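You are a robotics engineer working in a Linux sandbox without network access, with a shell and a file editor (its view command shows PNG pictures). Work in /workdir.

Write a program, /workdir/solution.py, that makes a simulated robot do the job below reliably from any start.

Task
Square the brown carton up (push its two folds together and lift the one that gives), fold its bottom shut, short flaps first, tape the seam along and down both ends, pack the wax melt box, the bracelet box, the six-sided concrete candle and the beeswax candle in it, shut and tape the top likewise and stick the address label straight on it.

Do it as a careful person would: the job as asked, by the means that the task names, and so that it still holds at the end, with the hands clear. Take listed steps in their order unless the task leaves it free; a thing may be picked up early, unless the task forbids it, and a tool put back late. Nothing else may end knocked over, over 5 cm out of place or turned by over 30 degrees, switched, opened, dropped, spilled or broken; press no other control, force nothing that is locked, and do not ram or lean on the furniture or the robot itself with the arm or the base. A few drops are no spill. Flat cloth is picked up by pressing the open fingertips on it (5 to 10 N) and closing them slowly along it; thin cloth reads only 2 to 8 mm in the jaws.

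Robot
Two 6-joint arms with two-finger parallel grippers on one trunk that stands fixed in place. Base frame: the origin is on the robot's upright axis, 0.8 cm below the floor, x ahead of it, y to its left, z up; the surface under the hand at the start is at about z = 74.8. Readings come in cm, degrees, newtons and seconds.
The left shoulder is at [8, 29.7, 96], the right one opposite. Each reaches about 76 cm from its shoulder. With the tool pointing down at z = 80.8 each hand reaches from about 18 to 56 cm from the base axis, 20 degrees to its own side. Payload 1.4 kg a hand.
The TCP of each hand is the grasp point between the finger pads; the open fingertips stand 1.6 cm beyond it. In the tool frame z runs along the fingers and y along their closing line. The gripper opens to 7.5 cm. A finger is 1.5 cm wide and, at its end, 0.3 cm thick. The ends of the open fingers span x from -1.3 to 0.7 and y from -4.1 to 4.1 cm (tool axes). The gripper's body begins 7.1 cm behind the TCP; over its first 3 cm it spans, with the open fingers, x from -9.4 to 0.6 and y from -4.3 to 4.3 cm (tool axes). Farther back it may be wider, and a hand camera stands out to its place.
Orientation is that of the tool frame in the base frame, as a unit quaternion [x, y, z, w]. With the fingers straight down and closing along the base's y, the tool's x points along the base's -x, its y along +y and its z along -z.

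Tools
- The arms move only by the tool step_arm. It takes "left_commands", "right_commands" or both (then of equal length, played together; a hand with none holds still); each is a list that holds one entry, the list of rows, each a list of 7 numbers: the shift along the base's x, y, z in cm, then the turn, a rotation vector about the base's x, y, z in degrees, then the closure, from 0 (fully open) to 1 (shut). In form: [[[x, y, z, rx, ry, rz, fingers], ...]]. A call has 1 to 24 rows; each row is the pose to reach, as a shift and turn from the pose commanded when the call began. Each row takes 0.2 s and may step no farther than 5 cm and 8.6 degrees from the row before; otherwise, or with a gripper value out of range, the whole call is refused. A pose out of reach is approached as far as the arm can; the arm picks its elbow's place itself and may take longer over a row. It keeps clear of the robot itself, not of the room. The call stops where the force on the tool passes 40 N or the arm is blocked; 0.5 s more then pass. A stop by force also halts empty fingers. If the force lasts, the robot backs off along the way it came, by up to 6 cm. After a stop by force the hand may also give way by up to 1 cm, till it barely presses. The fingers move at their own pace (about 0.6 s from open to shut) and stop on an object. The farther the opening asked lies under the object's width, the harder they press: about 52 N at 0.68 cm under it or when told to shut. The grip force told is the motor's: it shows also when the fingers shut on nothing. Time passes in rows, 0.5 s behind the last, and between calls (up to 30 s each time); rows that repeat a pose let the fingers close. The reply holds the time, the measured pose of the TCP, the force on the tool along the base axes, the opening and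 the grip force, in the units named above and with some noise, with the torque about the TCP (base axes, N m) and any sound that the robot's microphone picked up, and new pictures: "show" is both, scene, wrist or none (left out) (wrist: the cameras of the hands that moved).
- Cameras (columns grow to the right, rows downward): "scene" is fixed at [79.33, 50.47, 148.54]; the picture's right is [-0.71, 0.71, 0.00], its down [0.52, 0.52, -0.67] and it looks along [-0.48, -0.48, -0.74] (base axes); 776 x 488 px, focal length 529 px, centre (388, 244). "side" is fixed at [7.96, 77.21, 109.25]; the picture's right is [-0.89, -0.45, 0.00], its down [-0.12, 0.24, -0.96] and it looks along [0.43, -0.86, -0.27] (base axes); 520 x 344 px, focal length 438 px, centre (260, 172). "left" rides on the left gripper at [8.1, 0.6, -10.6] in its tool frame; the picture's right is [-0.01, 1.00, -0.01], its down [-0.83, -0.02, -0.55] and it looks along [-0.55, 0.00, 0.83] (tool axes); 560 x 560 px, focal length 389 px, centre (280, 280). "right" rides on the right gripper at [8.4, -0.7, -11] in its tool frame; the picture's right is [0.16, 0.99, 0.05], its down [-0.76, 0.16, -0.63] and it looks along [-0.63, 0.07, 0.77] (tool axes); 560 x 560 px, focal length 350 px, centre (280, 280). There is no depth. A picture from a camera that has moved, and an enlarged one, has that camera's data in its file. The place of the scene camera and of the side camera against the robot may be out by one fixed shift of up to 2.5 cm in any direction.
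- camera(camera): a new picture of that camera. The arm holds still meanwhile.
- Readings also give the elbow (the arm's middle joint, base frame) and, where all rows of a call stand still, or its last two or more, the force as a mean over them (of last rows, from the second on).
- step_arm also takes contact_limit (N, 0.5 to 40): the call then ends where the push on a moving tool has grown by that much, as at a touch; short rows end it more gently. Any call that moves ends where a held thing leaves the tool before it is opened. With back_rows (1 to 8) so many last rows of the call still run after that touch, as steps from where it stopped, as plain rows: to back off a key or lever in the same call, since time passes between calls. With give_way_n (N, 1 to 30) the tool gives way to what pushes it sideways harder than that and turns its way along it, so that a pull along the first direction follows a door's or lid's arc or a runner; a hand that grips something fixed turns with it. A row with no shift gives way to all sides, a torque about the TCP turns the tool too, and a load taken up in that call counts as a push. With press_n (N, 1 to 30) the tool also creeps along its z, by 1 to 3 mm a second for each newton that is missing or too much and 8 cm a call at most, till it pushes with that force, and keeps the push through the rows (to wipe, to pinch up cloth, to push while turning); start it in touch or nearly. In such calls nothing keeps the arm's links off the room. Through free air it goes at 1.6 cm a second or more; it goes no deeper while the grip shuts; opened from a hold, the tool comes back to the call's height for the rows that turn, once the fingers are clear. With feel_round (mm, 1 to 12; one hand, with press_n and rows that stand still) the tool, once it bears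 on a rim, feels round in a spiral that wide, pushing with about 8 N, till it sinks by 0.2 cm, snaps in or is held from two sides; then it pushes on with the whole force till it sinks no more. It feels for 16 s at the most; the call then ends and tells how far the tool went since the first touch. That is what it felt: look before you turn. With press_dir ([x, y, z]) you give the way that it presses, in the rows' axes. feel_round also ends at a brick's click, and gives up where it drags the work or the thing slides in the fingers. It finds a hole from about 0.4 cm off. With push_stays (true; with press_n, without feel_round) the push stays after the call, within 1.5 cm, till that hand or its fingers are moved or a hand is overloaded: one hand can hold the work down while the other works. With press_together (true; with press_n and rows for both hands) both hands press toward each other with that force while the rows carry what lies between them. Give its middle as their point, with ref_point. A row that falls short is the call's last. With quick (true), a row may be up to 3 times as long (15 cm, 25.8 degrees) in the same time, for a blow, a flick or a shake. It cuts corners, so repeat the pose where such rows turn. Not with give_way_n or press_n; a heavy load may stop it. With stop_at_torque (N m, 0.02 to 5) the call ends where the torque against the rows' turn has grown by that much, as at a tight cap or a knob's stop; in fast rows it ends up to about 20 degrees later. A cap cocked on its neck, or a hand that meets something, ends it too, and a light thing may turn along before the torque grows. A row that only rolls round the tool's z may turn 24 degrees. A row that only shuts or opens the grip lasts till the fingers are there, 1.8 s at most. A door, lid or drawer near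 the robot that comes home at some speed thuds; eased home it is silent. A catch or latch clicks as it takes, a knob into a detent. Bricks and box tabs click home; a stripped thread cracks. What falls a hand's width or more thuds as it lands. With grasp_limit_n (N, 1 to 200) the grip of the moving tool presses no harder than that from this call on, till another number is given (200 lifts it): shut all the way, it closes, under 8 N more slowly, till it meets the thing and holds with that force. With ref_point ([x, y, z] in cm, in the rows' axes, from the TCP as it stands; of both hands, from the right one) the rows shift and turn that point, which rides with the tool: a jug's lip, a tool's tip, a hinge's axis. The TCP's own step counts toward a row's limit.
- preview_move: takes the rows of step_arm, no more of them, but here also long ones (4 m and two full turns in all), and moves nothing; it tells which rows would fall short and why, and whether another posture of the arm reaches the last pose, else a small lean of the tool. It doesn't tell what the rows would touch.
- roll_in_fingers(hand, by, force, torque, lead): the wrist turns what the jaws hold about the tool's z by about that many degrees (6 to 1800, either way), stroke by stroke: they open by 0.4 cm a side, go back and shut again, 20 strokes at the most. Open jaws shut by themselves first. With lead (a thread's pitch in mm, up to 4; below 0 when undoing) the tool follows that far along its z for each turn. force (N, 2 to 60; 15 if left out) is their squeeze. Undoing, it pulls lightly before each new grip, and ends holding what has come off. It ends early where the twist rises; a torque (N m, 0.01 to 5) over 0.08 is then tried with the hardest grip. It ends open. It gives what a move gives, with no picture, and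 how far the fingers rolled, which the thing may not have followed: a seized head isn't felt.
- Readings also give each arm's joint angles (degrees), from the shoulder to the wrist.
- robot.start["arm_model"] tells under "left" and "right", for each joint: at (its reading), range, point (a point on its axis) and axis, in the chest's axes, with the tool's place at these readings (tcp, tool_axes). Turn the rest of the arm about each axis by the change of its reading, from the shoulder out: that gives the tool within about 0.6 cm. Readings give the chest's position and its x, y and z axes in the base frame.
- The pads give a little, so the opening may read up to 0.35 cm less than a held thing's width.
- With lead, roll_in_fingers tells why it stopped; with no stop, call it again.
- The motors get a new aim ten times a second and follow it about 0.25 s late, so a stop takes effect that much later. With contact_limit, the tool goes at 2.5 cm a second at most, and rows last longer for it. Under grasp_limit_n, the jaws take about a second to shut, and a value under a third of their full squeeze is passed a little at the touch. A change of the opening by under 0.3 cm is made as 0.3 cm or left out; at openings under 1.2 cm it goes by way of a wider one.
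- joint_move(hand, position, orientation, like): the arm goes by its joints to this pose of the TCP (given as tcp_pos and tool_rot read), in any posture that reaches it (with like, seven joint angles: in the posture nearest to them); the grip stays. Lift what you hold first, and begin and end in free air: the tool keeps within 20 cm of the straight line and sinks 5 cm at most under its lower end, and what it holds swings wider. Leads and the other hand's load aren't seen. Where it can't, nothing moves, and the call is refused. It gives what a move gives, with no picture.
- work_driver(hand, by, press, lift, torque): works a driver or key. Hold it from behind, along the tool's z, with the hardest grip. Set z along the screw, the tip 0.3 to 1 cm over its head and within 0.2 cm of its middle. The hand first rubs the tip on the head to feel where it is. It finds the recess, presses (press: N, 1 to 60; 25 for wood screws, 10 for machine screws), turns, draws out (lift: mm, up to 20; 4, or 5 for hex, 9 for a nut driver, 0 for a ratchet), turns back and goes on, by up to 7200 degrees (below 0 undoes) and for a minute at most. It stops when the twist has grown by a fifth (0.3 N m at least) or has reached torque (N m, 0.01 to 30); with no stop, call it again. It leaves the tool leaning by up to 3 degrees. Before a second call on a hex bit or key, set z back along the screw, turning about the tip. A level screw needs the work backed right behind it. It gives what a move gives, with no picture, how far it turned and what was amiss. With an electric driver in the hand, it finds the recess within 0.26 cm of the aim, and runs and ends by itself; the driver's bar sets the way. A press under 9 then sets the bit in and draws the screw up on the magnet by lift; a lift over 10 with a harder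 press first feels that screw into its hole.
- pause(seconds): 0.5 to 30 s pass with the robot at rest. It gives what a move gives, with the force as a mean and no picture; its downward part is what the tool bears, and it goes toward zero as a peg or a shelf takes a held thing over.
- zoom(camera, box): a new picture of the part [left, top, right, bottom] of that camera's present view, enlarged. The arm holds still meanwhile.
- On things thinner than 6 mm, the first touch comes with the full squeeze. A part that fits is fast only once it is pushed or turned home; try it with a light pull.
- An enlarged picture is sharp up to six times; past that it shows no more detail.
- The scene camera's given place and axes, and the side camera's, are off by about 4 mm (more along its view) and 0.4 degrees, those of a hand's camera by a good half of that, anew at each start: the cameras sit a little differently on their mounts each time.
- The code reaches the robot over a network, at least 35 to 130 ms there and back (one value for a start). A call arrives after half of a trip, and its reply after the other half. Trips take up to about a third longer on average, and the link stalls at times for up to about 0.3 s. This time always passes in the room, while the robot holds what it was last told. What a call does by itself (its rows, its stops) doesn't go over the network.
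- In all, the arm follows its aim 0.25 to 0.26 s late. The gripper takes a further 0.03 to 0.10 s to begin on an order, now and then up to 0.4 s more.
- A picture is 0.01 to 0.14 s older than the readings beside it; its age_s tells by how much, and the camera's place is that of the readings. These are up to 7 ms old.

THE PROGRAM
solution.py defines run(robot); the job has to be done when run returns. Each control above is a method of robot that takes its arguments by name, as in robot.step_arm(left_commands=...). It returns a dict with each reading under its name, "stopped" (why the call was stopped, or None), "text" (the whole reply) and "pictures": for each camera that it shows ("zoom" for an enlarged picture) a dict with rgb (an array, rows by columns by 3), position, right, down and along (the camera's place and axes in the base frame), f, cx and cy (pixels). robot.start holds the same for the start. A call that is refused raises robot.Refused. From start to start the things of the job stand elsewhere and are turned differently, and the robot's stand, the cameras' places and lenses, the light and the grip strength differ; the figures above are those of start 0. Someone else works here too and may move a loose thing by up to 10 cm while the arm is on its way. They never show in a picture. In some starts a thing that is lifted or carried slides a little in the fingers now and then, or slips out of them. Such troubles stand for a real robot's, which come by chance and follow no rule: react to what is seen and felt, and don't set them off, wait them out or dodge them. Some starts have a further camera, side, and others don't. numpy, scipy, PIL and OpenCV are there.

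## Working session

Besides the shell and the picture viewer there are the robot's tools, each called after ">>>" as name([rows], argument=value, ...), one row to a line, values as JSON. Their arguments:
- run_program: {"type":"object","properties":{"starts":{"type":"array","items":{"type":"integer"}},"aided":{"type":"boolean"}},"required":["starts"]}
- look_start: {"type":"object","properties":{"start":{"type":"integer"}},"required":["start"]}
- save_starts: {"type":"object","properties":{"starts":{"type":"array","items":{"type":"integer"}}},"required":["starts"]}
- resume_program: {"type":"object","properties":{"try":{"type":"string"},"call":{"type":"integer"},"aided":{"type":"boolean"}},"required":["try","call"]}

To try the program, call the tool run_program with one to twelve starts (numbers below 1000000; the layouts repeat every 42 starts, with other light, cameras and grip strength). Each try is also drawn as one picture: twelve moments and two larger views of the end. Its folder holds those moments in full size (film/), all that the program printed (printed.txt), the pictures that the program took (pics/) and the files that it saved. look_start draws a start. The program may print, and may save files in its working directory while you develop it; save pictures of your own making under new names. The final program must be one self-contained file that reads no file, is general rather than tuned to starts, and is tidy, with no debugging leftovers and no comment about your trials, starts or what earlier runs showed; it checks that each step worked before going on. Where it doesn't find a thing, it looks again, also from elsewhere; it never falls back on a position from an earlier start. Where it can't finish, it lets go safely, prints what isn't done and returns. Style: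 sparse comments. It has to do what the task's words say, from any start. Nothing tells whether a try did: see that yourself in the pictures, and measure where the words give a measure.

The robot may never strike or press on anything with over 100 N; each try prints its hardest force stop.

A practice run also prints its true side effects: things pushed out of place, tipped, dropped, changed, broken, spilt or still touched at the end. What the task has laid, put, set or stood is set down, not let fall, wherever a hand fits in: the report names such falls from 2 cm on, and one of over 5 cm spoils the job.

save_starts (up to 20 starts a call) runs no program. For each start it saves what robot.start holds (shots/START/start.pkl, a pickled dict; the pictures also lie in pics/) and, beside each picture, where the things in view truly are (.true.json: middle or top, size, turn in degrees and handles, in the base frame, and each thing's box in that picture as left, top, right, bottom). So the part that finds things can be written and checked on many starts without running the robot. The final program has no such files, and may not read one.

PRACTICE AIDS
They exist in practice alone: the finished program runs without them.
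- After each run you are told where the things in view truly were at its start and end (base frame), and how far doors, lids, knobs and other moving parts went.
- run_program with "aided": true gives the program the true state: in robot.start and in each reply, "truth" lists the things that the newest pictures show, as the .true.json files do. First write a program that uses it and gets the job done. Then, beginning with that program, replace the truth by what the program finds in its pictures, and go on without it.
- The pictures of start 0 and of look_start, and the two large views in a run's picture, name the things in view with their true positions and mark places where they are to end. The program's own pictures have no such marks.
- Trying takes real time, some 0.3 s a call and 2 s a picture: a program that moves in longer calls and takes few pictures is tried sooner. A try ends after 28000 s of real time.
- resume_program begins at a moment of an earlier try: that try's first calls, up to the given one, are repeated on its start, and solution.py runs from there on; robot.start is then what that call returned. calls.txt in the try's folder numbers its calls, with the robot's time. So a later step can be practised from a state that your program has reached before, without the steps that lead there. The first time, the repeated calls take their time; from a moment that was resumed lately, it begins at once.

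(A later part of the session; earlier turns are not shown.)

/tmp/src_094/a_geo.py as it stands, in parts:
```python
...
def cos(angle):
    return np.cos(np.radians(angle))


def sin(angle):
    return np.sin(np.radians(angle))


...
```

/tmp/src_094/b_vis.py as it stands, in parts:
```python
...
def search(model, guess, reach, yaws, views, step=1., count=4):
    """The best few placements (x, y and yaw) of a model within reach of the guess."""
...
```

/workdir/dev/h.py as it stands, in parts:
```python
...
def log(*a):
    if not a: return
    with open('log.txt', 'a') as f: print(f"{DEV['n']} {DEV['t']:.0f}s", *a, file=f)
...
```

```bash
cd /workdir; cat > dev/plough.py <<'E'
import re,glob,sys,numpy as np
for d in sorted(sum((glob.glob(f'/workdir/runs/{r}_start*') for r in sys.argv[1:]),[])):
    o=[];n=0
    for l in open(d+'/log.txt'):
        if ' watch ' in l and '[' in l: w=[float(a) for a in l.split('[')[1].split(']')[0].split()]
        if 'plough_right_flap' in l and ' R[' in l:
            p=np.array([float(a) for a in l.split(' R[')[1].split(']')[0].split()])-w[:3]; a=np.radians(w[3]); c,s=np.cos(a),np.sin(a)
            F=l.split('F[')[1].split(']')[0].split()[2]; t=re.search(r' t(\d+)',l); B=re.search(r' B(\S+)',l)[1].split(','); m=re.search(r' m(\S+)',l)[1]
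            o.append('%4.1f %5.1f %4.1f F%s m%s t%s %s/%s'%(p[0]*c+p[1]*s,-p[0]*s+p[1]*c,p[2]-18.2,F,m,t and t[1],B[2],B[3]))
            if len(o)==4: print(d[-12:].replace('_start','#'),' | '.join(o)); o=[]
E
python3 dev/plough.py 099 092 091
```

```text
091#121 -4.3 -11.0  5.8 F-3 m18 t90 20/-1 | -3.7  -6.0  4.7 F5 m25 t89 20/14 | -4.6  -2.8  0.3 F10 m43 t90 20/90 | -4.0  -3.2 -0.1 F27 m9 t90 20/91
091#122 -4.4 -11.0  6.0 F2 m17 t90 20/-1 | -3.8  -5.9  4.9 F5 m23 t89 20/14 | -4.7  -2.9  0.1 F13 m41 t90 20/90 | -3.9  -3.5 -0.3 F25 m7 t90 20/91
091#124 -4.5 -11.1  5.9 F-2 m18 t90 20/-1 | -3.6  -5.9  4.9 F4 m24 t89 20/14 | -4.6  -2.7  0.3 F11 m41 t90 20/90 | -3.9  -3.4 -0.1 F25 m8 t90 20/90
091#135 -4.5 -11.1  5.8 F-4 m22 t90 20/-0 | -3.6  -6.0  4.9 F5 m28 t89 20/14 | -4.6  -2.9  0.3 F10 m43 t90 20/90 | -3.7  -3.3 -0.1 F24 m13 t90 20/90
091#138 -4.4 -11.0  5.6 F-3 m21 t90 20/-1 | -3.6  -5.9  4.9 F5 m27 t90 20/15 | -4.6  -2.8  0.2 F12 m42 t90 20/90 | -3.8  -3.4 -0.2 F24 m11 t90 20/90
091#139 -4.2 -11.0  6.0 F-3 m20 t90 20/0 | -3.8  -5.9  4.7 F4 m26 t88 20/12 | -4.5  -2.9  0.3 F12 m43 t90 20/90 | -3.9  -3.4 -0.1 F26 m10 t90 20/90
091#140 -4.8 -11.0  5.8 F-2 m17 t90 20/0 | -3.6  -6.0  4.9 F4 m24 t89 20/15 | -4.7  -3.0  0.2 F11 m42 t90 20/90 | -4.0  -3.4 -0.1 F26 m8 t90 20/90
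091#141 -4.4 -11.0  5.9 F-4 m18 t90 20/-1 | -3.8  -5.9  5.0 F6 m24 t89 20/14 | -4.5  -2.9  0.3 F11 m40 t90 20/90 | -3.9  -3.5 -0.1 F26 m9 t90 20/90
091#142 -4.1 -11.0  5.8 F-3 m23 t90 20/1 | -3.6  -5.9  5.0 F5 m29 t89 20/15 | -4.9  -3.0  0.1 F10 m43 t90 20/90 | -3.7  -3.6 -0.3 F22 m13 t90 20/90
091#143 -4.3 -10.6  6.1 F2 m18 t90 20/-0 | -3.7  -5.9  4.9 F6 m24 t89 20/14 | -4.6  -2.9  0.2 F12 m41 t90 20/90 | -3.9  -3.3 -0.2 F24 m7 t90 20/90
091#144 -4.8 -10.9  5.8 F-2 m6 t90 21/0 | -3.7  -5.9  4.9 F4 m29 t88 21/15 | -4.9  -3.0 -0.1 F10 m43 t90 21/90 | -3.8  -3.7 -0.5 F23 m13 t90 21/90
091#145 -4.4 -10.7  6.1 F-3 m20 t90 20/0 | -3.5  -5.9  4.8 F1 m26 t89 20/15 | -4.6  -3.1  0.1 F11 m43 t90 20/90 | -3.9  -3.3 -0.2 F24 m10 t90 20/90
092#125 -4.3 -11.2  5.8 F-3 m19 t90 20/0 | -3.7  -6.1  4.9 F2 m25 t89 20/13 | -4.6  -2.9  0.4 F13 m41 t90 20/90 | -3.7  -3.5 -0.1 F26 m9 t90 20/90
092#140 -4.5 -11.0  5.7 F-4 m18 t90 20/0 | -3.6  -6.0  4.8 F5 m24 t89 20/15 | -4.7  -3.0  0.2 F11 m41 t90 20/90 | -3.9  -3.3 -0.4 F24 m7 t90 20/90
092#147 -4.3 -11.0  5.9 F-2 m17 t90 19/-1 | -3.7  -5.7  4.9 F3 m24 t90 19/13 | -4.7  -2.9  0.1 F11 m40 t90 19/90 | -3.6  -3.6 -0.3 F23 m7 t90 19/90
092#148 -4.5 -11.1  5.9 F-1 m20 t90 20/-1 | -3.7  -5.8  4.9 F5 m27 t88 20/14 | -4.8  -2.8  0.0 F12 m42 t90 20/90 | -3.8  -3.3 -0.3 F23 m10 t90 20/90
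092#149 -4.5 -10.6  6.0 F-2 m18 t90 20/0 | -3.5  -5.8  4.9 F5 m24 t89 20/15 | -4.7  -2.8  0.2 F13 m41 t90 20/90 | -3.8  -3.5 -0.2 F27 m7 t90 20/90
092#150 -4.4 -11.1  5.9 F-2 m20 t90 20/1 | -3.6  -5.8  5.0 F5 m27 t89 20/17 | -4.6  -2.9  0.1 F9 m41 t90 20/90 | -3.8  -3.3 -0.4 F23 m11 t90 20/90
092#152 -4.4 -11.2  5.7 F-3 m17 t90 20/-0 | -3.6  -6.0  4.8 F5 m23 t89 20/14 | -4.5  -3.2  0.1 F10 m41 t90 20/90 | -4.0  -3.4 -0.2 F24 m5 t90 20/90
092#153 -4.3 -10.8  5.8 F0 m24 t90 19/-1 | -3.5  -6.0  4.9 F6 m35 t89 19/19 | -4.7  -3.0  0.1 F10 m45 t90 19/90 | -3.8  -3.6 -0.4 F22 m19 t90 19/91
092#154 -4.3 -11.1  5.8 F0 m21 t90 20/-0 | -3.8  -5.7  4.9 F4 m27 t90 20/17 | -5.0  -3.0 -0.1 F11 m44 t90 20/90 | -3.7  -3.5 -0.4 F22 m10 t90 20/90
092#155 -4.3 -11.0  6.0 F0 m18 t90 20/1 | -3.4  -6.1  4.9 F5 m25 t88 20/14 | -4.7  -2.8  0.3 F12 m43 t90 20/90 | -3.9  -3.4 -0.1 F24 m10 t90 20/90
092#156 -4.4 -11.1  5.8 F-4 m19 t90 20/1 | -3.7  -6.0  4.8 F4 m25 t89 20/14 | -4.8  -3.0  0.1 F11 m42 t90 20/90 | -3.8  -3.6 -0.4 F25 m8 t90 20/90
092#157 -4.3 -11.0  5.9 F-2 m18 t90 20/-1 | -3.7  -5.8  4.8 F5 m24 t89 20/15 | -4.5  -2.9  0.1 F10 m41 t90 20/90 | -3.8  -3.3 -0.2 F25 m7 t90 20/90
099#153 -4.3 -11.2  6.0 F2 m29 t90 19/0 | -3.5  -6.1  4.9 F5 m35 t88 19/15 | -4.7  -3.0  0.1 F11 m45 t90 19/90 | -3.8  -3.5 -0.3 F22 m20 t90 19/91
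099#155 -4.3 -10.9  6.2 F-1 m21 t90 20/-0 | -3.6  -6.0  4.8 F4 m27 t89 20/14 | -4.7  -2.8  0.3 F12 m44 t90 20/90 | -3.9  -3.5 -0.1 F26 m10 t90 20/90
099#171 -4.3 -11.1  5.8 F-1 m18 t90 20/0 | -3.5  -5.9  5.0 F4 m24 t89 20/14 | -4.7  -2.9  0.2 F11 m41 t90 20/90 | -3.7  -3.5 -0.2 F23 m7 t90 20/90
099#172 -4.4 -11.0  5.9 F-1 m23 t90 20/-1 | -3.5  -5.9  4.9 F5 m29 t89 20/14 | -4.6  -3.0  0.2 F11 m42 t90 20/90 | -3.9  -3.3 -0.2 F24 m13 t90 20/90
099#173 -4.3 -11.1  5.8 F-1 m23 t90 20/0 | -3.6  -5.9  4.9 F5 m29 t89 20/15 | -4.6  -3.1  0.1 F10 m43 t90 20/90 | -3.8  -3.4 -0.3 F22 m12 t90 20/90
099#174 -4.4 -11.0  5.9 F2 m22 t90 20/-1 | -3.8  -5.8  4.9 F6 m28 t89 20/15 | -4.6  -2.8  0.1 F12 m43 t90 20/90 | -3.9  -3.4 -0.2 F25 m12 t90 20/90
099#175 -4.4 -11.2  5.9 F-3 m16 t90 20/-1 | -3.6  -5.7  4.9 F3 m23 t90 20/18 | -4.7  -2.9  0.2 F11 m41 t90 20/90 | -3.8  -3.4 -0.2 F26 m7 t90 20/90
099#176 -4.4 -11.0  5.8 F-3 m18 t90 20/-1 | -3.6  -5.9  4.8 F5 m24 t89 20/15 | -4.5  -3.1  0.1 F11 m41 t90 20/90 | -4.0  -3.3 -0.2 F25 m9 t90 20/90
099#177 -4.4 -11.2  5.8 F-3 m20 t90 20/-1 | -3.8  -5.9  4.8 F5 m26 t89 20/14 | -4.7  -3.0 -0.0 F11 m43 t90 20/90 | -3.7  -3.6 -0.3 F22 m11 t90 20/90
099#178 -4.6 -10.9  5.8 F-3 m19 t90 20/-1 | -3.7  -5.7  5.0 F5 m25 t90 20/15 | -4.4  -3.0  0.1 F11 m41 t90 20/90 | -3.9  -3.5 -0.2 F25 m9 t90 20/90
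099#179 -5.4  -8.9  7.5 F9 m5 t92 20/-2 | -5.2  -3.0  6.1 F10 m29 t90 20/29 | -4.9  -4.2 -0.9 F8 m41 t110 15/62 | -4.7  -4.2 -1.5 F10 m12 t90 10/39
099#180 -4.6 -11.0  5.6 F-2 m21 t90 20/-0 | -3.7  -6.0  4.9 F5 m27 t89 20/16 | -4.9  -2.8  0.1 F12 m43 t90 20/90 | -3.9  -3.2 -0.2 F23 m10 t90 20/90
```

```bash
cd /workdir && wc -l src/*.py && cat src/g_carton.py
```

```text
   148 src/a_geo.py
   268 src/b_vis.py
   102 src/c_models.py
   336 src/d_rig.py
   274 src/e_survey.py
   265 src/f_goods.py
   469 src/g_carton.py
   233 src/h_tape.py
   257 src/i_pack.py
   103 src/y_run.py
  2455 total


# ---------------------------------------------------------------- the carton

FORK = 2.2
FOOTPRINT = np.stack(grid(np.linspace(-10.5, 10.5, 7), np.linspace(-7.5, 7.5, 5), [0]), -1)
LEFT_FLAP, NEAR_FLAP, RIGHT_FLAP, FAR_FLAP = range(5, 9)
STANDING_SPREAD = (1.5, 1.5, 0, 5, 2, 8, 8, 8, 8, 0)
TAPED_SPREAD = (1.5, 1.5, 0, 5, 0, 0, 0, 0, 0, 0)


def flap_evidence(x, flap, views):
    shape = standing_carton(x)
    return evidence([shape.pop(3 * flap + 1)], views, shape, .35)


def right_fold(corner):
    return vec(LONG / 2 + SHORT * cos(corner), 0, BOARD + SHORT * sin(corner))


def poke_fold(side, opening, out, height, push=0., down=0., tilt=33.):
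    """With one fingertip on the table, the other one's edge is as high as that fold's crease."""
    fold = right_fold(FLAT)[0] if side < 0 else -LONG / 2
    return Aim(vec(fold - side * (out + (opening + .6) * cos(tilt)), 0, height), leaning(tilt, 90 - 90 * side, 90),
               closure(opening), vec(side * push, 0, -down), vec(-.3, side * (opening / 2 + .3), 1.6))


def stop_fold(corner, push=0.):
    """The left fingertips at the lying carton's left fold; they yield as its wall leans over."""
    return poke_fold(1, 0, np.interp(corner, (104, 135), (0, 6)), max(0, corner - 110) / 16, push, 0,
                     np.interp(corner, (45, 95), (33, 48)))


def fork_fold(corner, push=0.):
    """The right fingers as a fork round the lying carton's right fold."""
    fold, seat = right_fold(corner), vec(-.3, 0, np.interp(corner, (40, 90, 135), (.2, 1, 1.5)))
    return Aim(fold, leaning(np.interp(corner, (25, 95, 135), (50, 42, 24)), 180, 90), closure(FORK),
               -push * unit(fold + LONG / 2 * X), seat)


def pinch(hinge, angle=0., grip=None):
    """The right fingers round the middle of a long flap that leans toward +y by the angle."""
    R = turn(-angle * X)
    return Aim(hinge + 5 * R[:, 2], R @ leaning(40, 0, 0), grip, by=ZERO)


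def pinch_right_flap(rim, angle=0.):
    return pinch(vec(0, -SHORT / 2 - BOARD / 2, rim), angle)


def pinch_left_flap(rim, angle=0.):
    return pinch(vec(0, SHORT / 2 + BOARD / 2, rim), -angle)


def push_short_flap(side, rim, angle, push, radius, face=1):
    """Closed fingers on the outer (1) or inner (-1) face of the short flap at that side of the crosswise carton."""
    inward = -side * X
    normal = face * (inward * cos(angle) - Z * sin(angle))
    lean = np.interp(angle, (-60, 0, 110, 160), (.7, .36, .36, -.08)) * (face > 0)
    R = frame(lean * inward - .3 * Y - Z, X)
    point = vec(side * LONG / 2, 1.5, rim) + radius * (inward * sin(angle) + Z * cos(angle)) - .5 * normal
    return Aim(point, R, 1, push * normal, vec(-.4, 0, 1.6))


def span_short_flaps(rim, x, y, z, down=0.):
    """The left fingertips on the far short flap, and the heel of that hand on the near one."""
    return Aim(vec(x, y, rim + z), turn(-5 * X) @ leaning(39, 0, 180), 1, -down * Z, vec(-5.4, 0, -1.8))


def push_left_flap(rim, y, z, down=0., tilt=78., x=-1.5, ahead=0., roll=0.):
    """The left fingers, nearly level and across the carton."""
    return Aim(vec(x, y, rim + z), leaning(tilt, -90, -90) @ spin(roll), 1, vec(ahead, 0, -down))


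def back_wall(rim, out, up=0.):
    """The left fingertips keep the carton from sliding their way."""
    return Aim(vec(-3.5, SHORT / 2 + .5 + out, rim - 1.5 + up), leaning(65, -90, -90), .1)


def push_right_flap(rim, y, z, down=0.):
    return Aim(vec(-4.5, y, rim + z), frame(vec(.75, .9, -1), Y), 1, -down * Z)


def hold_right_flap(rim, y, z, down=0.):
    return Aim(vec(-3.3, y, rim + z), leaning(32, 70, 70), 1, -down * Z)


def on_right_flap(angle, radius):
    """The y and the height of a point on its outer face."""
    return radius * sin(angle) - BOARD * cos(angle) - SHORT / 2, radius * cos(angle) + BOARD * sin(angle)


def press_right_edge(rim, azimuth, angle, push=0.):
    """The underside of the right fingers on the flap's edge."""
    R = leaning(np.interp(angle, (40, 85), (68, 38)), azimuth, azimuth + 205)
    return Aim(vec(4.2, *on_right_flap(angle, FLAP)) + rim * Z, R, 1,
               push * vec(0, np.interp(angle, (20, 45), (.35, .1)), -.9), vec(-3.2, 0, -.9))


class Folder(Handler):
    """Sets the carton up and works its flaps."""

    taped, stretches = False, ()

    def choose_site(self, sites, cost, outline, aims, ignore=()):
        """The best site for work on the carton, which there covers the outline."""
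        others = self.screens(self.carton, *ignore)
        points = seen_from_base(sites[:, None], Aim(outline, np.eye(3))).point
        cost = cost + 2 * lack(self.inset(points).min(1), 2.5) + lack(clearance(points + Z, 0, others), 3)
        series = {arm: postures(arm, sites, own) for arm, own in aims.items()}
        best, flaw = self.rig.choose(series, cost, 2, opening=2, shape=others, alone=True)
        log('site', sites[best], 'flaw %.1f cost %.1f' % (flaw, cost[best]), *[margin(q[best]).round() for q in series.values()])
        return sites[best]

    def sites(self, xs, ys, yaws):
        return np.stack(grid(xs, ys, [self.level], yaws), -1)

    def drag_way(self, goal, fraction):
        """Where the flat carton is on its way to the goal: it moves off first and turns later."""
        start = self.carton.x
        yaw = start[3] + wrap(goal[..., 3] - start[3]) * fraction ** 1.5
        a, b = (x[..., :3] + SHORT / 2 * toward(x[..., 3]) for x in (start, goal))
        middle = b + (a - b) * (1 - fraction) ** 1.5
        return np.concatenate([middle - SHORT / 2 * toward(yaw), yaw[..., None]], -1)

    def swept(self, goal, fractions):
        x, y = grid(np.linspace(-LONG / 2, LONG / 2 + SHORT, 15), np.linspace(-1, 1, 11) * (TALL / 2 + FLAP))
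        sheet = Aim(np.c_[x, y, 0 * x + 1], np.eye(3))
        return np.concatenate([seen_from_base(self.drag_way(goal, f)[..., None, :], sheet).point for f in fractions], -2)

    def make_room(self):
        """Chooses where to square the carton, and moves what lies in the way or will be hard to get at."""
        now = self.carton.x[:4]
        sites = np.vstack([now, self.sites(range(36, 54, 2), range(-4, 21, 2), range(-110, -69, 10))])
        cost = norm(wrap(sites - vec(43, 8, self.level, -90)) / vec(8, 8, 1, 25), axis=1) / 2 + .6 * (sites != now).any(1)
        aims = {self.left: [poke_fold(1, 0, 1.5, 0), *map(stop_fold, (100, 118, 135))],
                self.right: [poke_fold(-1, 1, 1.5, 0), fork_fold(90), fork_fold(135)]}
        aims[self.right] += [seen_from_base(vec(0, 0, 0, 180), aim) for aim in self.tube_pinch(90)]
        self.goal = self.choose_site(sites, cost, dots([cuboid(-12, 27, -9, 13, 0, 0)]), aims, [*self.goods, self.gun])
        zone = [self.swept(self.goal, np.linspace(.4, 1, 4)), self.work_zone()]
        for arm, own in aims.items():
            centres, radii = arm.balls(postures(arm, self.goal, own), 2)
            zone += [(centres + np.outer(radii, unit(out - Z))).reshape(-1, 3) for out in (X, Y, -X, -Y)]
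        zone = np.vstack(zone)
        for item in [*sorted(self.goods, key=lambda good: norm(good.x[:3] - shoulder(1)) - 5 * good.height), self.gun]:
            if self.room_for(item, item.x, zone) < 1 or self.awkward(item, item.x) > (1.5 if item is self.gun else 4):
                self.rig.stand_by(self.rig.other(self.arm_for(item)))
                self.set_aside(item, np.vstack([zone, self.swept(self.goal, (0, .2))]))

    def drag(self):
        """Slides the flat carton under two fingertips to where both hands reach its folds."""
        for _ in range(8):
            self.find(self.left, self.carton, 36)
            now = self.carton.x[:4]
            off = wrap(self.goal - now)
            if norm(off[:2]) < 2.2 and abs(off[3]) < 5:
                return
            way = [self.drag_way(self.goal, f) for f in np.linspace(0, min(1, 50 / (abs(off[3]) + 1)) ** .67, 5)]
            back = spin(-(now[3] + way[-1][3]) / 2)
            nearer = np.interp((now[:3] + SHORT / 2 * toward(now[3]))[0], (42, 52), (0, 4))
            aims = {}
            for arm in self.rig.arms:
                point = SHORT / 2 * X + back @ vec(-nearer, 10 * arm.side, 1.2)
                tilt = np.arange(8, 36, 3)
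                R = back @ leaning(tilt, -30 * arm.side, 0)
                q = np.concatenate([postures(arm, site, [Aim(point, R)]) for site in way], 1)
                aims[arm] = Aim(point, R[np.argmin(lack(margin(q).min(1), 10) + tilt / 20)], 1)
                self.go(arm, now, above(aims[arm], 5))
            self.play(now, {arm: [above(aim, .7)] for arm, aim in aims.items()}, 2)
            pressing = dict(press_n=4, press_dir=[0, 0, -1])
            self.rig.move({arm: [arm.order] for arm in aims}, rest=6, **pressing)
            paths = {}
            for arm, aim in aims.items():
                along = [seen_from_base(site, above(aim, .7)) for site in way]
                paths[arm] = [arm.to(b.point + 1.6 * unit(b.point - a.point), b.R) for a, b in zip(along, along[1:])]
            self.rig.move(paths, .7, **pressing)
            self.play(way[-1], {arm: [above(aim, 7)] for arm, aim in aims.items()}, 2)
            self.carton.x[:4] = way[-1]
            self.rig.stand_by(self.right)
        raise Failed('the flat carton does not slide into place')

    def break_open(self, attempt):
        """Pushes the flat carton's folds together at their creases and lifts the right one as it gives."""
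        site, arms = self.carton.x, self.rig.arms
        openings, push = {self.left: 0, self.right: (.8, 1.1, .8, 1.45)[attempt % 4]}, min(26 + 2 * attempt, 31)
        tops = dict.fromkeys(arms, 0)

        def both(out, lift, *forces):
            return {arm: [poke_fold(arm.side, openings[arm], out, tops[arm] + lift[arm is self.right], *forces)]
                    for arm in arms}

        def arc(*stages):
            paths = {arm: [] for arm in arms}
            for corner, force in stages:
                fold = right_fold(corner)
                (left,), (right,) = both(0, (0, 0), force, force * fold[2] / 30).values()
                paths[self.left].append(left)
                paths[self.right].append(right._replace(point=right.point + fold - right_fold(FLAT)))
            self.play(site, paths, .9, rest=2)

        for arm, (aim,) in both(1.3, (3, 3)).items():
            self.go(arm, site, aim)
        for depth in (.9, .5):
            touching = both(1.3, (-depth, -depth))
            self.play(site, touching, rest=2)
            tops = {arm: arm.point(aim.by)[2] - self.level for arm, (aim,) in touching.items()}
            log('tops', vec([*tops.values()]))
        self.play(site, both(1.3, (.1, .1)))
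        self.play(site, both(0, (0, 0), 9, 1.5), .5)
        self.play(site, both(0, (0, 1.5), 11, 1))
        span = norm(self.left.point() - self.right.point())
        self.play(site, both(0, (0, 1.5), push, 1), .6, rest=2)
        arc((14, .7 * push), (24, 11), (36, 9))
        log('shrink', span - norm(self.left.point() - self.right.point()))
        if span - norm(self.left.point() - self.right.point()) > 1:
            arc((50, 6), (70, 4))
            self.rig.wait(3)
            arc((55, 2), (40, 0), (30, -3))
            site[4] = 40
        else:
            arc((8, 6), (FLAT, 0))
        self.rig.move({arm: [arm.shifted(up * Z - 3 * arm.side * toward(site[3])) for up in (1, 5)] for arm in arms}, 1.5)

    def bend_over(self, furthest, seconds):
        """Leads the right fold on past square and holds it there, since the card springs back."""
        site = self.carton.x
        corner = site[4]
        self.go(self.left, site, above(stop_fold(corner), 0, 4))
        self.go(self.right, site, above(fork_fold(corner), 0, 4)._replace(grip=closure(3.5)))
        stages = [(corner, 0), *((angle, 4) for angle in np.linspace(corner, 100, 6)),
                  *((angle, 2) for angle in np.linspace(105, furthest, 4))]
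        self.play(site, {self.left: [stop_fold(*stage) for stage in stages],
                         self.right: [fork_fold(*stage) for stage in stages]}, .8)
        self.rig.wait(seconds)
        self.play(site, {self.left: [above(stop_fold(furthest), 1, 3)] * 3,
                         self.right: [fork_fold(115), fork_fold(100), above(fork_fold(90), 0, 5)]})
        site[4] = 88

    def watch_angle(self, slack, *angles):
        """Measures the place of the lying or tumbling carton and its angle, trying the likelier ones first."""
        carton = self.carton
        views = [self.rig.look(arm, carton.middle, 36, 45) for arm in self.rig.arms] + [self.rig.scene(carton.middle, 24)]
        best = Fit(0, None, None)
        for options, yaws in zip((*angles, np.hstack(angles)), (*[range(-18, 19, 6)] * 2, range(-90, 90, 9))):
            guesses = [x for angle in np.unique(options)
                       for x in search(carton.model, np.r_[carton.x[:4], angle], 13, yaws, views, 1.5, 1)]
            found = best_fit(carton.model, guesses, (1.5, 1.5, 0, 5, slack), views, window=1.5)
            log('tube', round(found.evidence, 2), found.x, miss(carton, found.x), flaps())
            best = max(best, found, key=lambda found: found.evidence)
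            if best.evidence > SURE:
                break
        if best.evidence < .35:
            raise Failed('the carton is not where it was left')
        carton.x = best.x

    def watch_tube(self):
        self.watch_angle(8, np.maximum(self.carton.x[4] + vec(-10, 0, 10), FLAT), np.arange(FLAT, 110, 10))

    def square(self):
        carton, furthest, seconds = self.carton, 132, 15
        for attempt in range(8):
            if carton.x[4] < 18:
                self.drag()
                self.break_open(attempt)
            elif carton.x[4] < 86 - attempt / 2:
                if carton.x[4] > 70:
                    furthest, seconds = 137, 30
                self.bend_over(furthest, seconds)
            else:
                return
            self.watch_tube()
        raise Failed('the carton does not stay square')

    @staticmethod
    def tube_pinch(corner):
        """The way onto the near flap of the lying carton's upper wall, seen from the carton turned round."""
        hinge = vec(-SHORT * cos(corner), TALL / 2, SHORT * sin(corner) + .5)
        return [above(pinch(hinge - 2 * Z, 60, 0), 0, 5.5), pinch(hinge - Z, 65, 0), pinch(hinge + Z, 70)]

    def crosswise_site(self, rim):
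        sites = self.sites(np.arange(38, 50), np.arange(-6, 7), range(65, 96, 5))
        aims = {arm: [push_short_flap(arm.side, rim, angle, 0, 5.5) for angle in (-30, 45, 150)] for arm in self.rig.arms}
        aims[self.right] += [pinch_right_flap(rim), above(pinch_right_flap(rim), 5)]
        cost = norm((sites - vec(41, 0, self.level, 90)) / vec(8, 8, 1, 25), axis=1)
        return self.choose_site(sites, cost, FOOTPRINT, aims)

    def stand(self):
        """Lifts the tube by a bottom flap and stands it crosswise, bottom up."""
        carton, arm = self.carton, self.right
        self.rig.stand_by(self.left)
        site, (near, onto, level) = carton.x[:4] + vec(0, 0, 0, 180), self.tube_pinch(carton.x[4])
        goal, standing = self.crosswise_site(TALL + FLAP), pinch_right_flap(TALL + FLAP)
        self.go(arm, site, near)
        self.play(site, {arm: [onto]}, 1.5)
        self.rig.grip(arm, .7, 20)
        self.play(site, {arm: [level]})
        self.take(arm, carton, (.15, .7), 20)
        hinge = level.point - 5 * vec(0, sin(70), cos(70))
        way = [seen_from_base(site, pinch(hinge + up * Z, angle)) for up, angle in ((7, 60), (10, 40))]
        way += [seen_from_base(goal, aim) for aim in (pinch(vec(0, -4.7, TALL + FLAP + 6), 20), above(standing, 3))]
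        self.play(np.zeros(4), {arm: way}, 2, swing=5, rest=2)
        self.play(goal, {arm: [standing]}, .5)
        carton.model, carton.x = standing_carton, np.r_[goal, 90, np.zeros(5)]
        self.release(carton, goal, 4.5)
        self.play(goal, {arm: [above(standing, 1, 6)]}, 2)

    def watch(self, *arms):
        """Measures the standing carton's place and flaps."""
        carton, rig = self.carton, self.rig
        target, best = carton.x[:3] + rim_height(carton.x) * Z, Fit(0, None, None)
        views = [rig.look(arm, target, 32, 50) for arm in arms] + [rig.scene(carton.middle, 22)]
        spread, enough = (TAPED_SPREAD, .32) if self.taped else (STANDING_SPREAD, .4)
        loose = range(4) if arms and not self.taped else ()
        for reach, yaws in ((0, ()), (14, range(-24, 25, 6)), (21, range(-90, 90, 8))):
            guesses = search(standing_carton, carton.x, reach, yaws, views, 1.5, 3) if reach else [carton.x]
            _, x, places = best_fit(standing_carton, guesses, spread, views, window=1.5)
            for view, place in zip(views, places):
                view.eye, view.R = place
            for flap in loose:
                options = [np.r_[x[:5 + flap], angle, x[6 + flap:]] for angle in np.r_[x[5 + flap], -72:110:5]]
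                x = max(options, key=lambda x: flap_evidence(x, flap, views) - min(abs(x - carton.x)[5 + flap], 30) / 600)
            found = fit(standing_carton, x, spread, views, .6)
            log('watch', round(found.evidence, 2), found.x.round(1), miss(carton, found.x), flaps())
            best = max(best, found, key=lambda found: found.evidence)
            if best.evidence > enough + .07:
                break
        if best.evidence < enough:
            raise Failed('the carton is not standing as it should')
        carton.x = best.x
        return views

    def bend_short_flaps(self, furthest, seconds):
        carton, arms = self.carton, self.rig.arms
        rim, paths = rim_height(carton.x) - BOARD, {}
        for arm, flap in zip(arms, (FAR_FLAP, NEAR_FLAP)):
            angle, push = carton.x[flap], partial(push_short_flap, arm.side, rim)
            self.go(arm, carton.x, push(angle - 25, 0, 9.5))
            paths[arm] = [push(angle - 14, 0, 6.5)] + [push(a, min(6, (a - angle) / 12), np.interp(a, (40, 110), (5.5, 4.3)))
                                                       for a in np.linspace(angle, furthest, 9)]
        self.play(carton.x, paths, .8)
        self.rig.wait(seconds)
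        back = ((.8 * furthest, 3, 4.3), (.57 * furthest, 0, 4.5), (25, 0, 8))
        self.play(carton.x, {arm: [push_short_flap(arm.side, rim, *stage) for stage in back] for arm in arms})
        carton.x[[NEAR_FLAP, FAR_FLAP]] = .61 * furthest
        self.watch(*arms)
        return carton.x[[NEAR_FLAP, FAR_FLAP]].min()

    def fold_short_flaps(self):
        """Bends them far past level, so that they stay level when let go."""
        self.watch(*self.rig.arms)
        self.clear_long_flaps()
        if not any(self.bend_short_flaps(*bend) > 82 for bend in ((148, 8), (158, 12), (168, 20))):
            raise Failed('the short flaps do not stay folded')

    def carry(self, goal):
        """Moves the standing carton by its right flap."""
        carton, arm = self.carton, self.right
        for attempt in range(4):
            off = wrap(goal - carton.x[:4])
            if norm(off[:2]) < 1.5 + attempt / 4 and abs(off[3]) < 5 + attempt:
                return
            grasp = pinch_right_flap(rim_height(carton.x), carton.x[RIGHT_FLAP])
            self.rig.stand_by(self.left)
            self.go(arm, carton.x, above(grasp, 3, 4)._replace(grip=closure(5)))
            self.play(carton.x, {arm: [grasp]}, 2)
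            self.take(arm, carton, (.15, .7), 30)
            way = [seen_from_base(carton.x[:4] + f * off, above(grasp, .5)) for f in np.linspace(0, 1, 8)]
            self.play(np.zeros(4), {arm: [*way, seen_from_base(goal, grasp)]}, 1.2, swing=4, rest=2)
            self.settle(arm, goal, grasp, .8)
            self.rig.move({arm: [Order(*arm.told, None)]}, 1)
            self.release(carton, goal, 4)
            self.rig.move({arm: [arm.shifted(3 * Z - 4 * arm.order.R[:, 2])]})
            self.watch(*self.rig.arms)
        raise Failed('the carton does not get to its place')

    def crease_long_flap(self, flap, furthest):
        """Breaks the stiff crease in the fingers, since a push would slide the light carton away."""
        site, arm = self.carton.x, self.right
        pinched = partial(pinch_left_flap if flap == LEFT_FLAP else pinch_right_flap, rim_height(site))
        self.rig.stand_by(self.left)
        self.go(arm, site, above(pinched(site[flap]), 3, 4)._replace(grip=closure(5)))
        self.play(site, {arm: [pinched(site[flap])]}, 2)
        self.rig.grip(arm, 1, 40)
        bending = [pinched(angle)._replace(force=-7 * Z) for angle in np.linspace(site[flap], furthest, 4)]
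        site[flap] = furthest - 21 * np.sign(furthest)
        self.play(site, {arm: [*bending, pinched(site[flap])]}, swing=3)
        self.rig.grip(arm, closure(4))
        self.play(site, {arm: [above(pinched(site[flap]), 2, 5)]}, 2)

    def clear_long_flaps(self, most=None):
        """Bends those outward that lean in by more than that; to jam the short ones they need hardly lean at all."""
        for flap in (LEFT_FLAP, RIGHT_FLAP):
            for furthest in (-28, -36):
                if self.carton.x[flap] > (most or 1.5 * (1 - self.rig.attempt)):
                    self.crease_long_flap(flap, furthest)
                    self.watch(*self.rig.arms)

    def plough_right_flap(self, rim):
        """The left hand meanwhile backs the light carton."""
        site, left, right = self.carton.x, self.left, self.right
        push, hold = partial(push_right_flap, rim), partial(hold_right_flap, rim)
        self.go(left, site, back_wall(rim, 2.5))
        self.play(site, {left: [back_wall(rim, -.3)]})
        self.go(right, site, push(-10.8, 5.8))
        self.play(site, {right: [push(-8, 5.8), push(-4.3, 5.2, 1)]}, .7)
        self.play(site, {right: [push(.4, 4.8), push(-.1, 2.5, 2), push(-1.6, .6, 7), push(-3.4, .6, 12)]}, .8)
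        self.play(site, {left: [back_wall(rim, 3.5, 1)]}, 2)
        self.play(site, {right: [push(-4.4, 1, 1), hold(-4.8, 1, 1), hold(-3.6, .3, 17)]})

    def trap_short_flaps(self, rim):
        """The left hand holds both springy short flaps down until the right long flap leans over them."""
        site, left, right = self.carton.x, self.left, self.right
        span, start = partial(span_short_flaps, rim), site[RIGHT_FLAP]
        press = max((partial(press_right_edge, rim, azimuth) for azimuth in range(46, 77, 2)),
                    key=lambda aim: min(margin(postures(right, site, [aim(start), aim(40), aim(88)])).min(), 14))
        self.rig.stand_by(right)
        self.go(left, site, span(.3, 1.8, 9))
        self.play(site, {left: [span(.3, 1.8, 3.5), span(-.2, 1.8, 1.2, 3), span(-1.3, 1.8, -.4, 8)]}, .8, rest=3)
        self.go(right, site, above(press(start), 2.5))
        self.play(site, {right: [press(start), *(press(angle, 7.5) for angle in np.linspace(start, max(start, 27), 4))]}, .7)
        self.play(site, {left: [span(-1.8, 2.4, 1), span(-4, 2.8, 5), span(-5.5, 3.5, 10), span(-5, 10, 11)]}, 1.5)
        self.play(site, {right: [press(angle, 5.5) for angle in (45, 60, 75, 88)]}, .7)
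        self.rig.wait(5)
        self.play(site, {right: [press(75, 3), press(62, 1), press(50), above(press(48), 4)]})
        site[[NEAR_FLAP, RIGHT_FLAP, FAR_FLAP]] = 86, 48, 86
        self.watch(left, right)
        if self.carton.x[RIGHT_FLAP] < 30:
            raise Failed('the long flap does not get over the short ones')

    def lower_right_flap(self, rim):
        """Follows the leaning flap's arc, since a finger that slides on it drags the carton along."""
        site, hold = self.carton.x, partial(hold_right_flap, rim)
        arc = [hold(*on_right_flap(angle, 3.9), down) for angle, down in np.linspace((site[RIGHT_FLAP], 0), (90, 17), 5)]
        self.go(self.right, site, above(arc[0], 0, 4))
        self.play(site, {self.right: arc}, .7)

    def fold_left_flap(self, rim):
        """The right hand meanwhile keeps its flap and the carton down."""
        carton, left, right = self.carton, self.left, self.right
        site, push, hold = carton.x, partial(push_left_flap, rim), partial(hold_right_flap, rim)
        site[[NEAR_FLAP, RIGHT_FLAP, FAR_FLAP]] = 90
        self.watch(left)
        self.go(left, carton.x, push(11, 6.4, 0, 62))
        anchor = right.point()
        self.play(carton.x, {left: [push(8, 6.4, 0, 62), push(4.5, 6.3, 0, 66), push(1.5, 6), push(0, 5), push(-1.6, 3.5)]}, .7)
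        slid = np.pad(1.2 * (right.point() - anchor)[:2], (0, len(site) - 2))
        site, carton.x = site + slid, carton.x + slid
        self.play(carton.x, {left: [push(-2, 2), push(-2.4, .6, 3), push(-2.4, -.1, 14)]}, .7)
        self.play(site, {right: [hold(-3.6, .6), hold(-4.4, 3), push_right_flap(rim, -7.6, 10)]}, 1.5)
        self.play(carton.x, {left: [push(-2.4, -.1, 14, roll=28)]})
        carton.x[LEFT_FLAP] = 90

    def fold_long_flaps(self):
        """Ends with the left fingers across both flaps."""
        carton = self.carton
        rim = rim_height(carton.x) + .1
        if carton.x[RIGHT_FLAP] < 30:
            self.carry(self.taping_site(rim))
        if carton.x[[NEAR_FLAP, FAR_FLAP]].min() < 78 and carton.x[RIGHT_FLAP] < 30:
            self.trap_short_flaps(rim)
        elif carton.x[[LEFT_FLAP, RIGHT_FLAP]].max() < 18:
            self.crease_long_flap(LEFT_FLAP, 48)
        (self.plough_right_flap if carton.x[RIGHT_FLAP] < 30 else self.lower_right_flap)(rim)
        self.fold_left_flap(rim)
        self.seat = carton.x
        self.watch(self.right)
        moved = wrap(carton.x - self.seat)
        if carton.x[[LEFT_FLAP, RIGHT_FLAP]].min() < 78 or norm(moved[:2]) > 3 or abs(moved[3]) > 10:
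            raise Failed('the long flaps are not shut')
```

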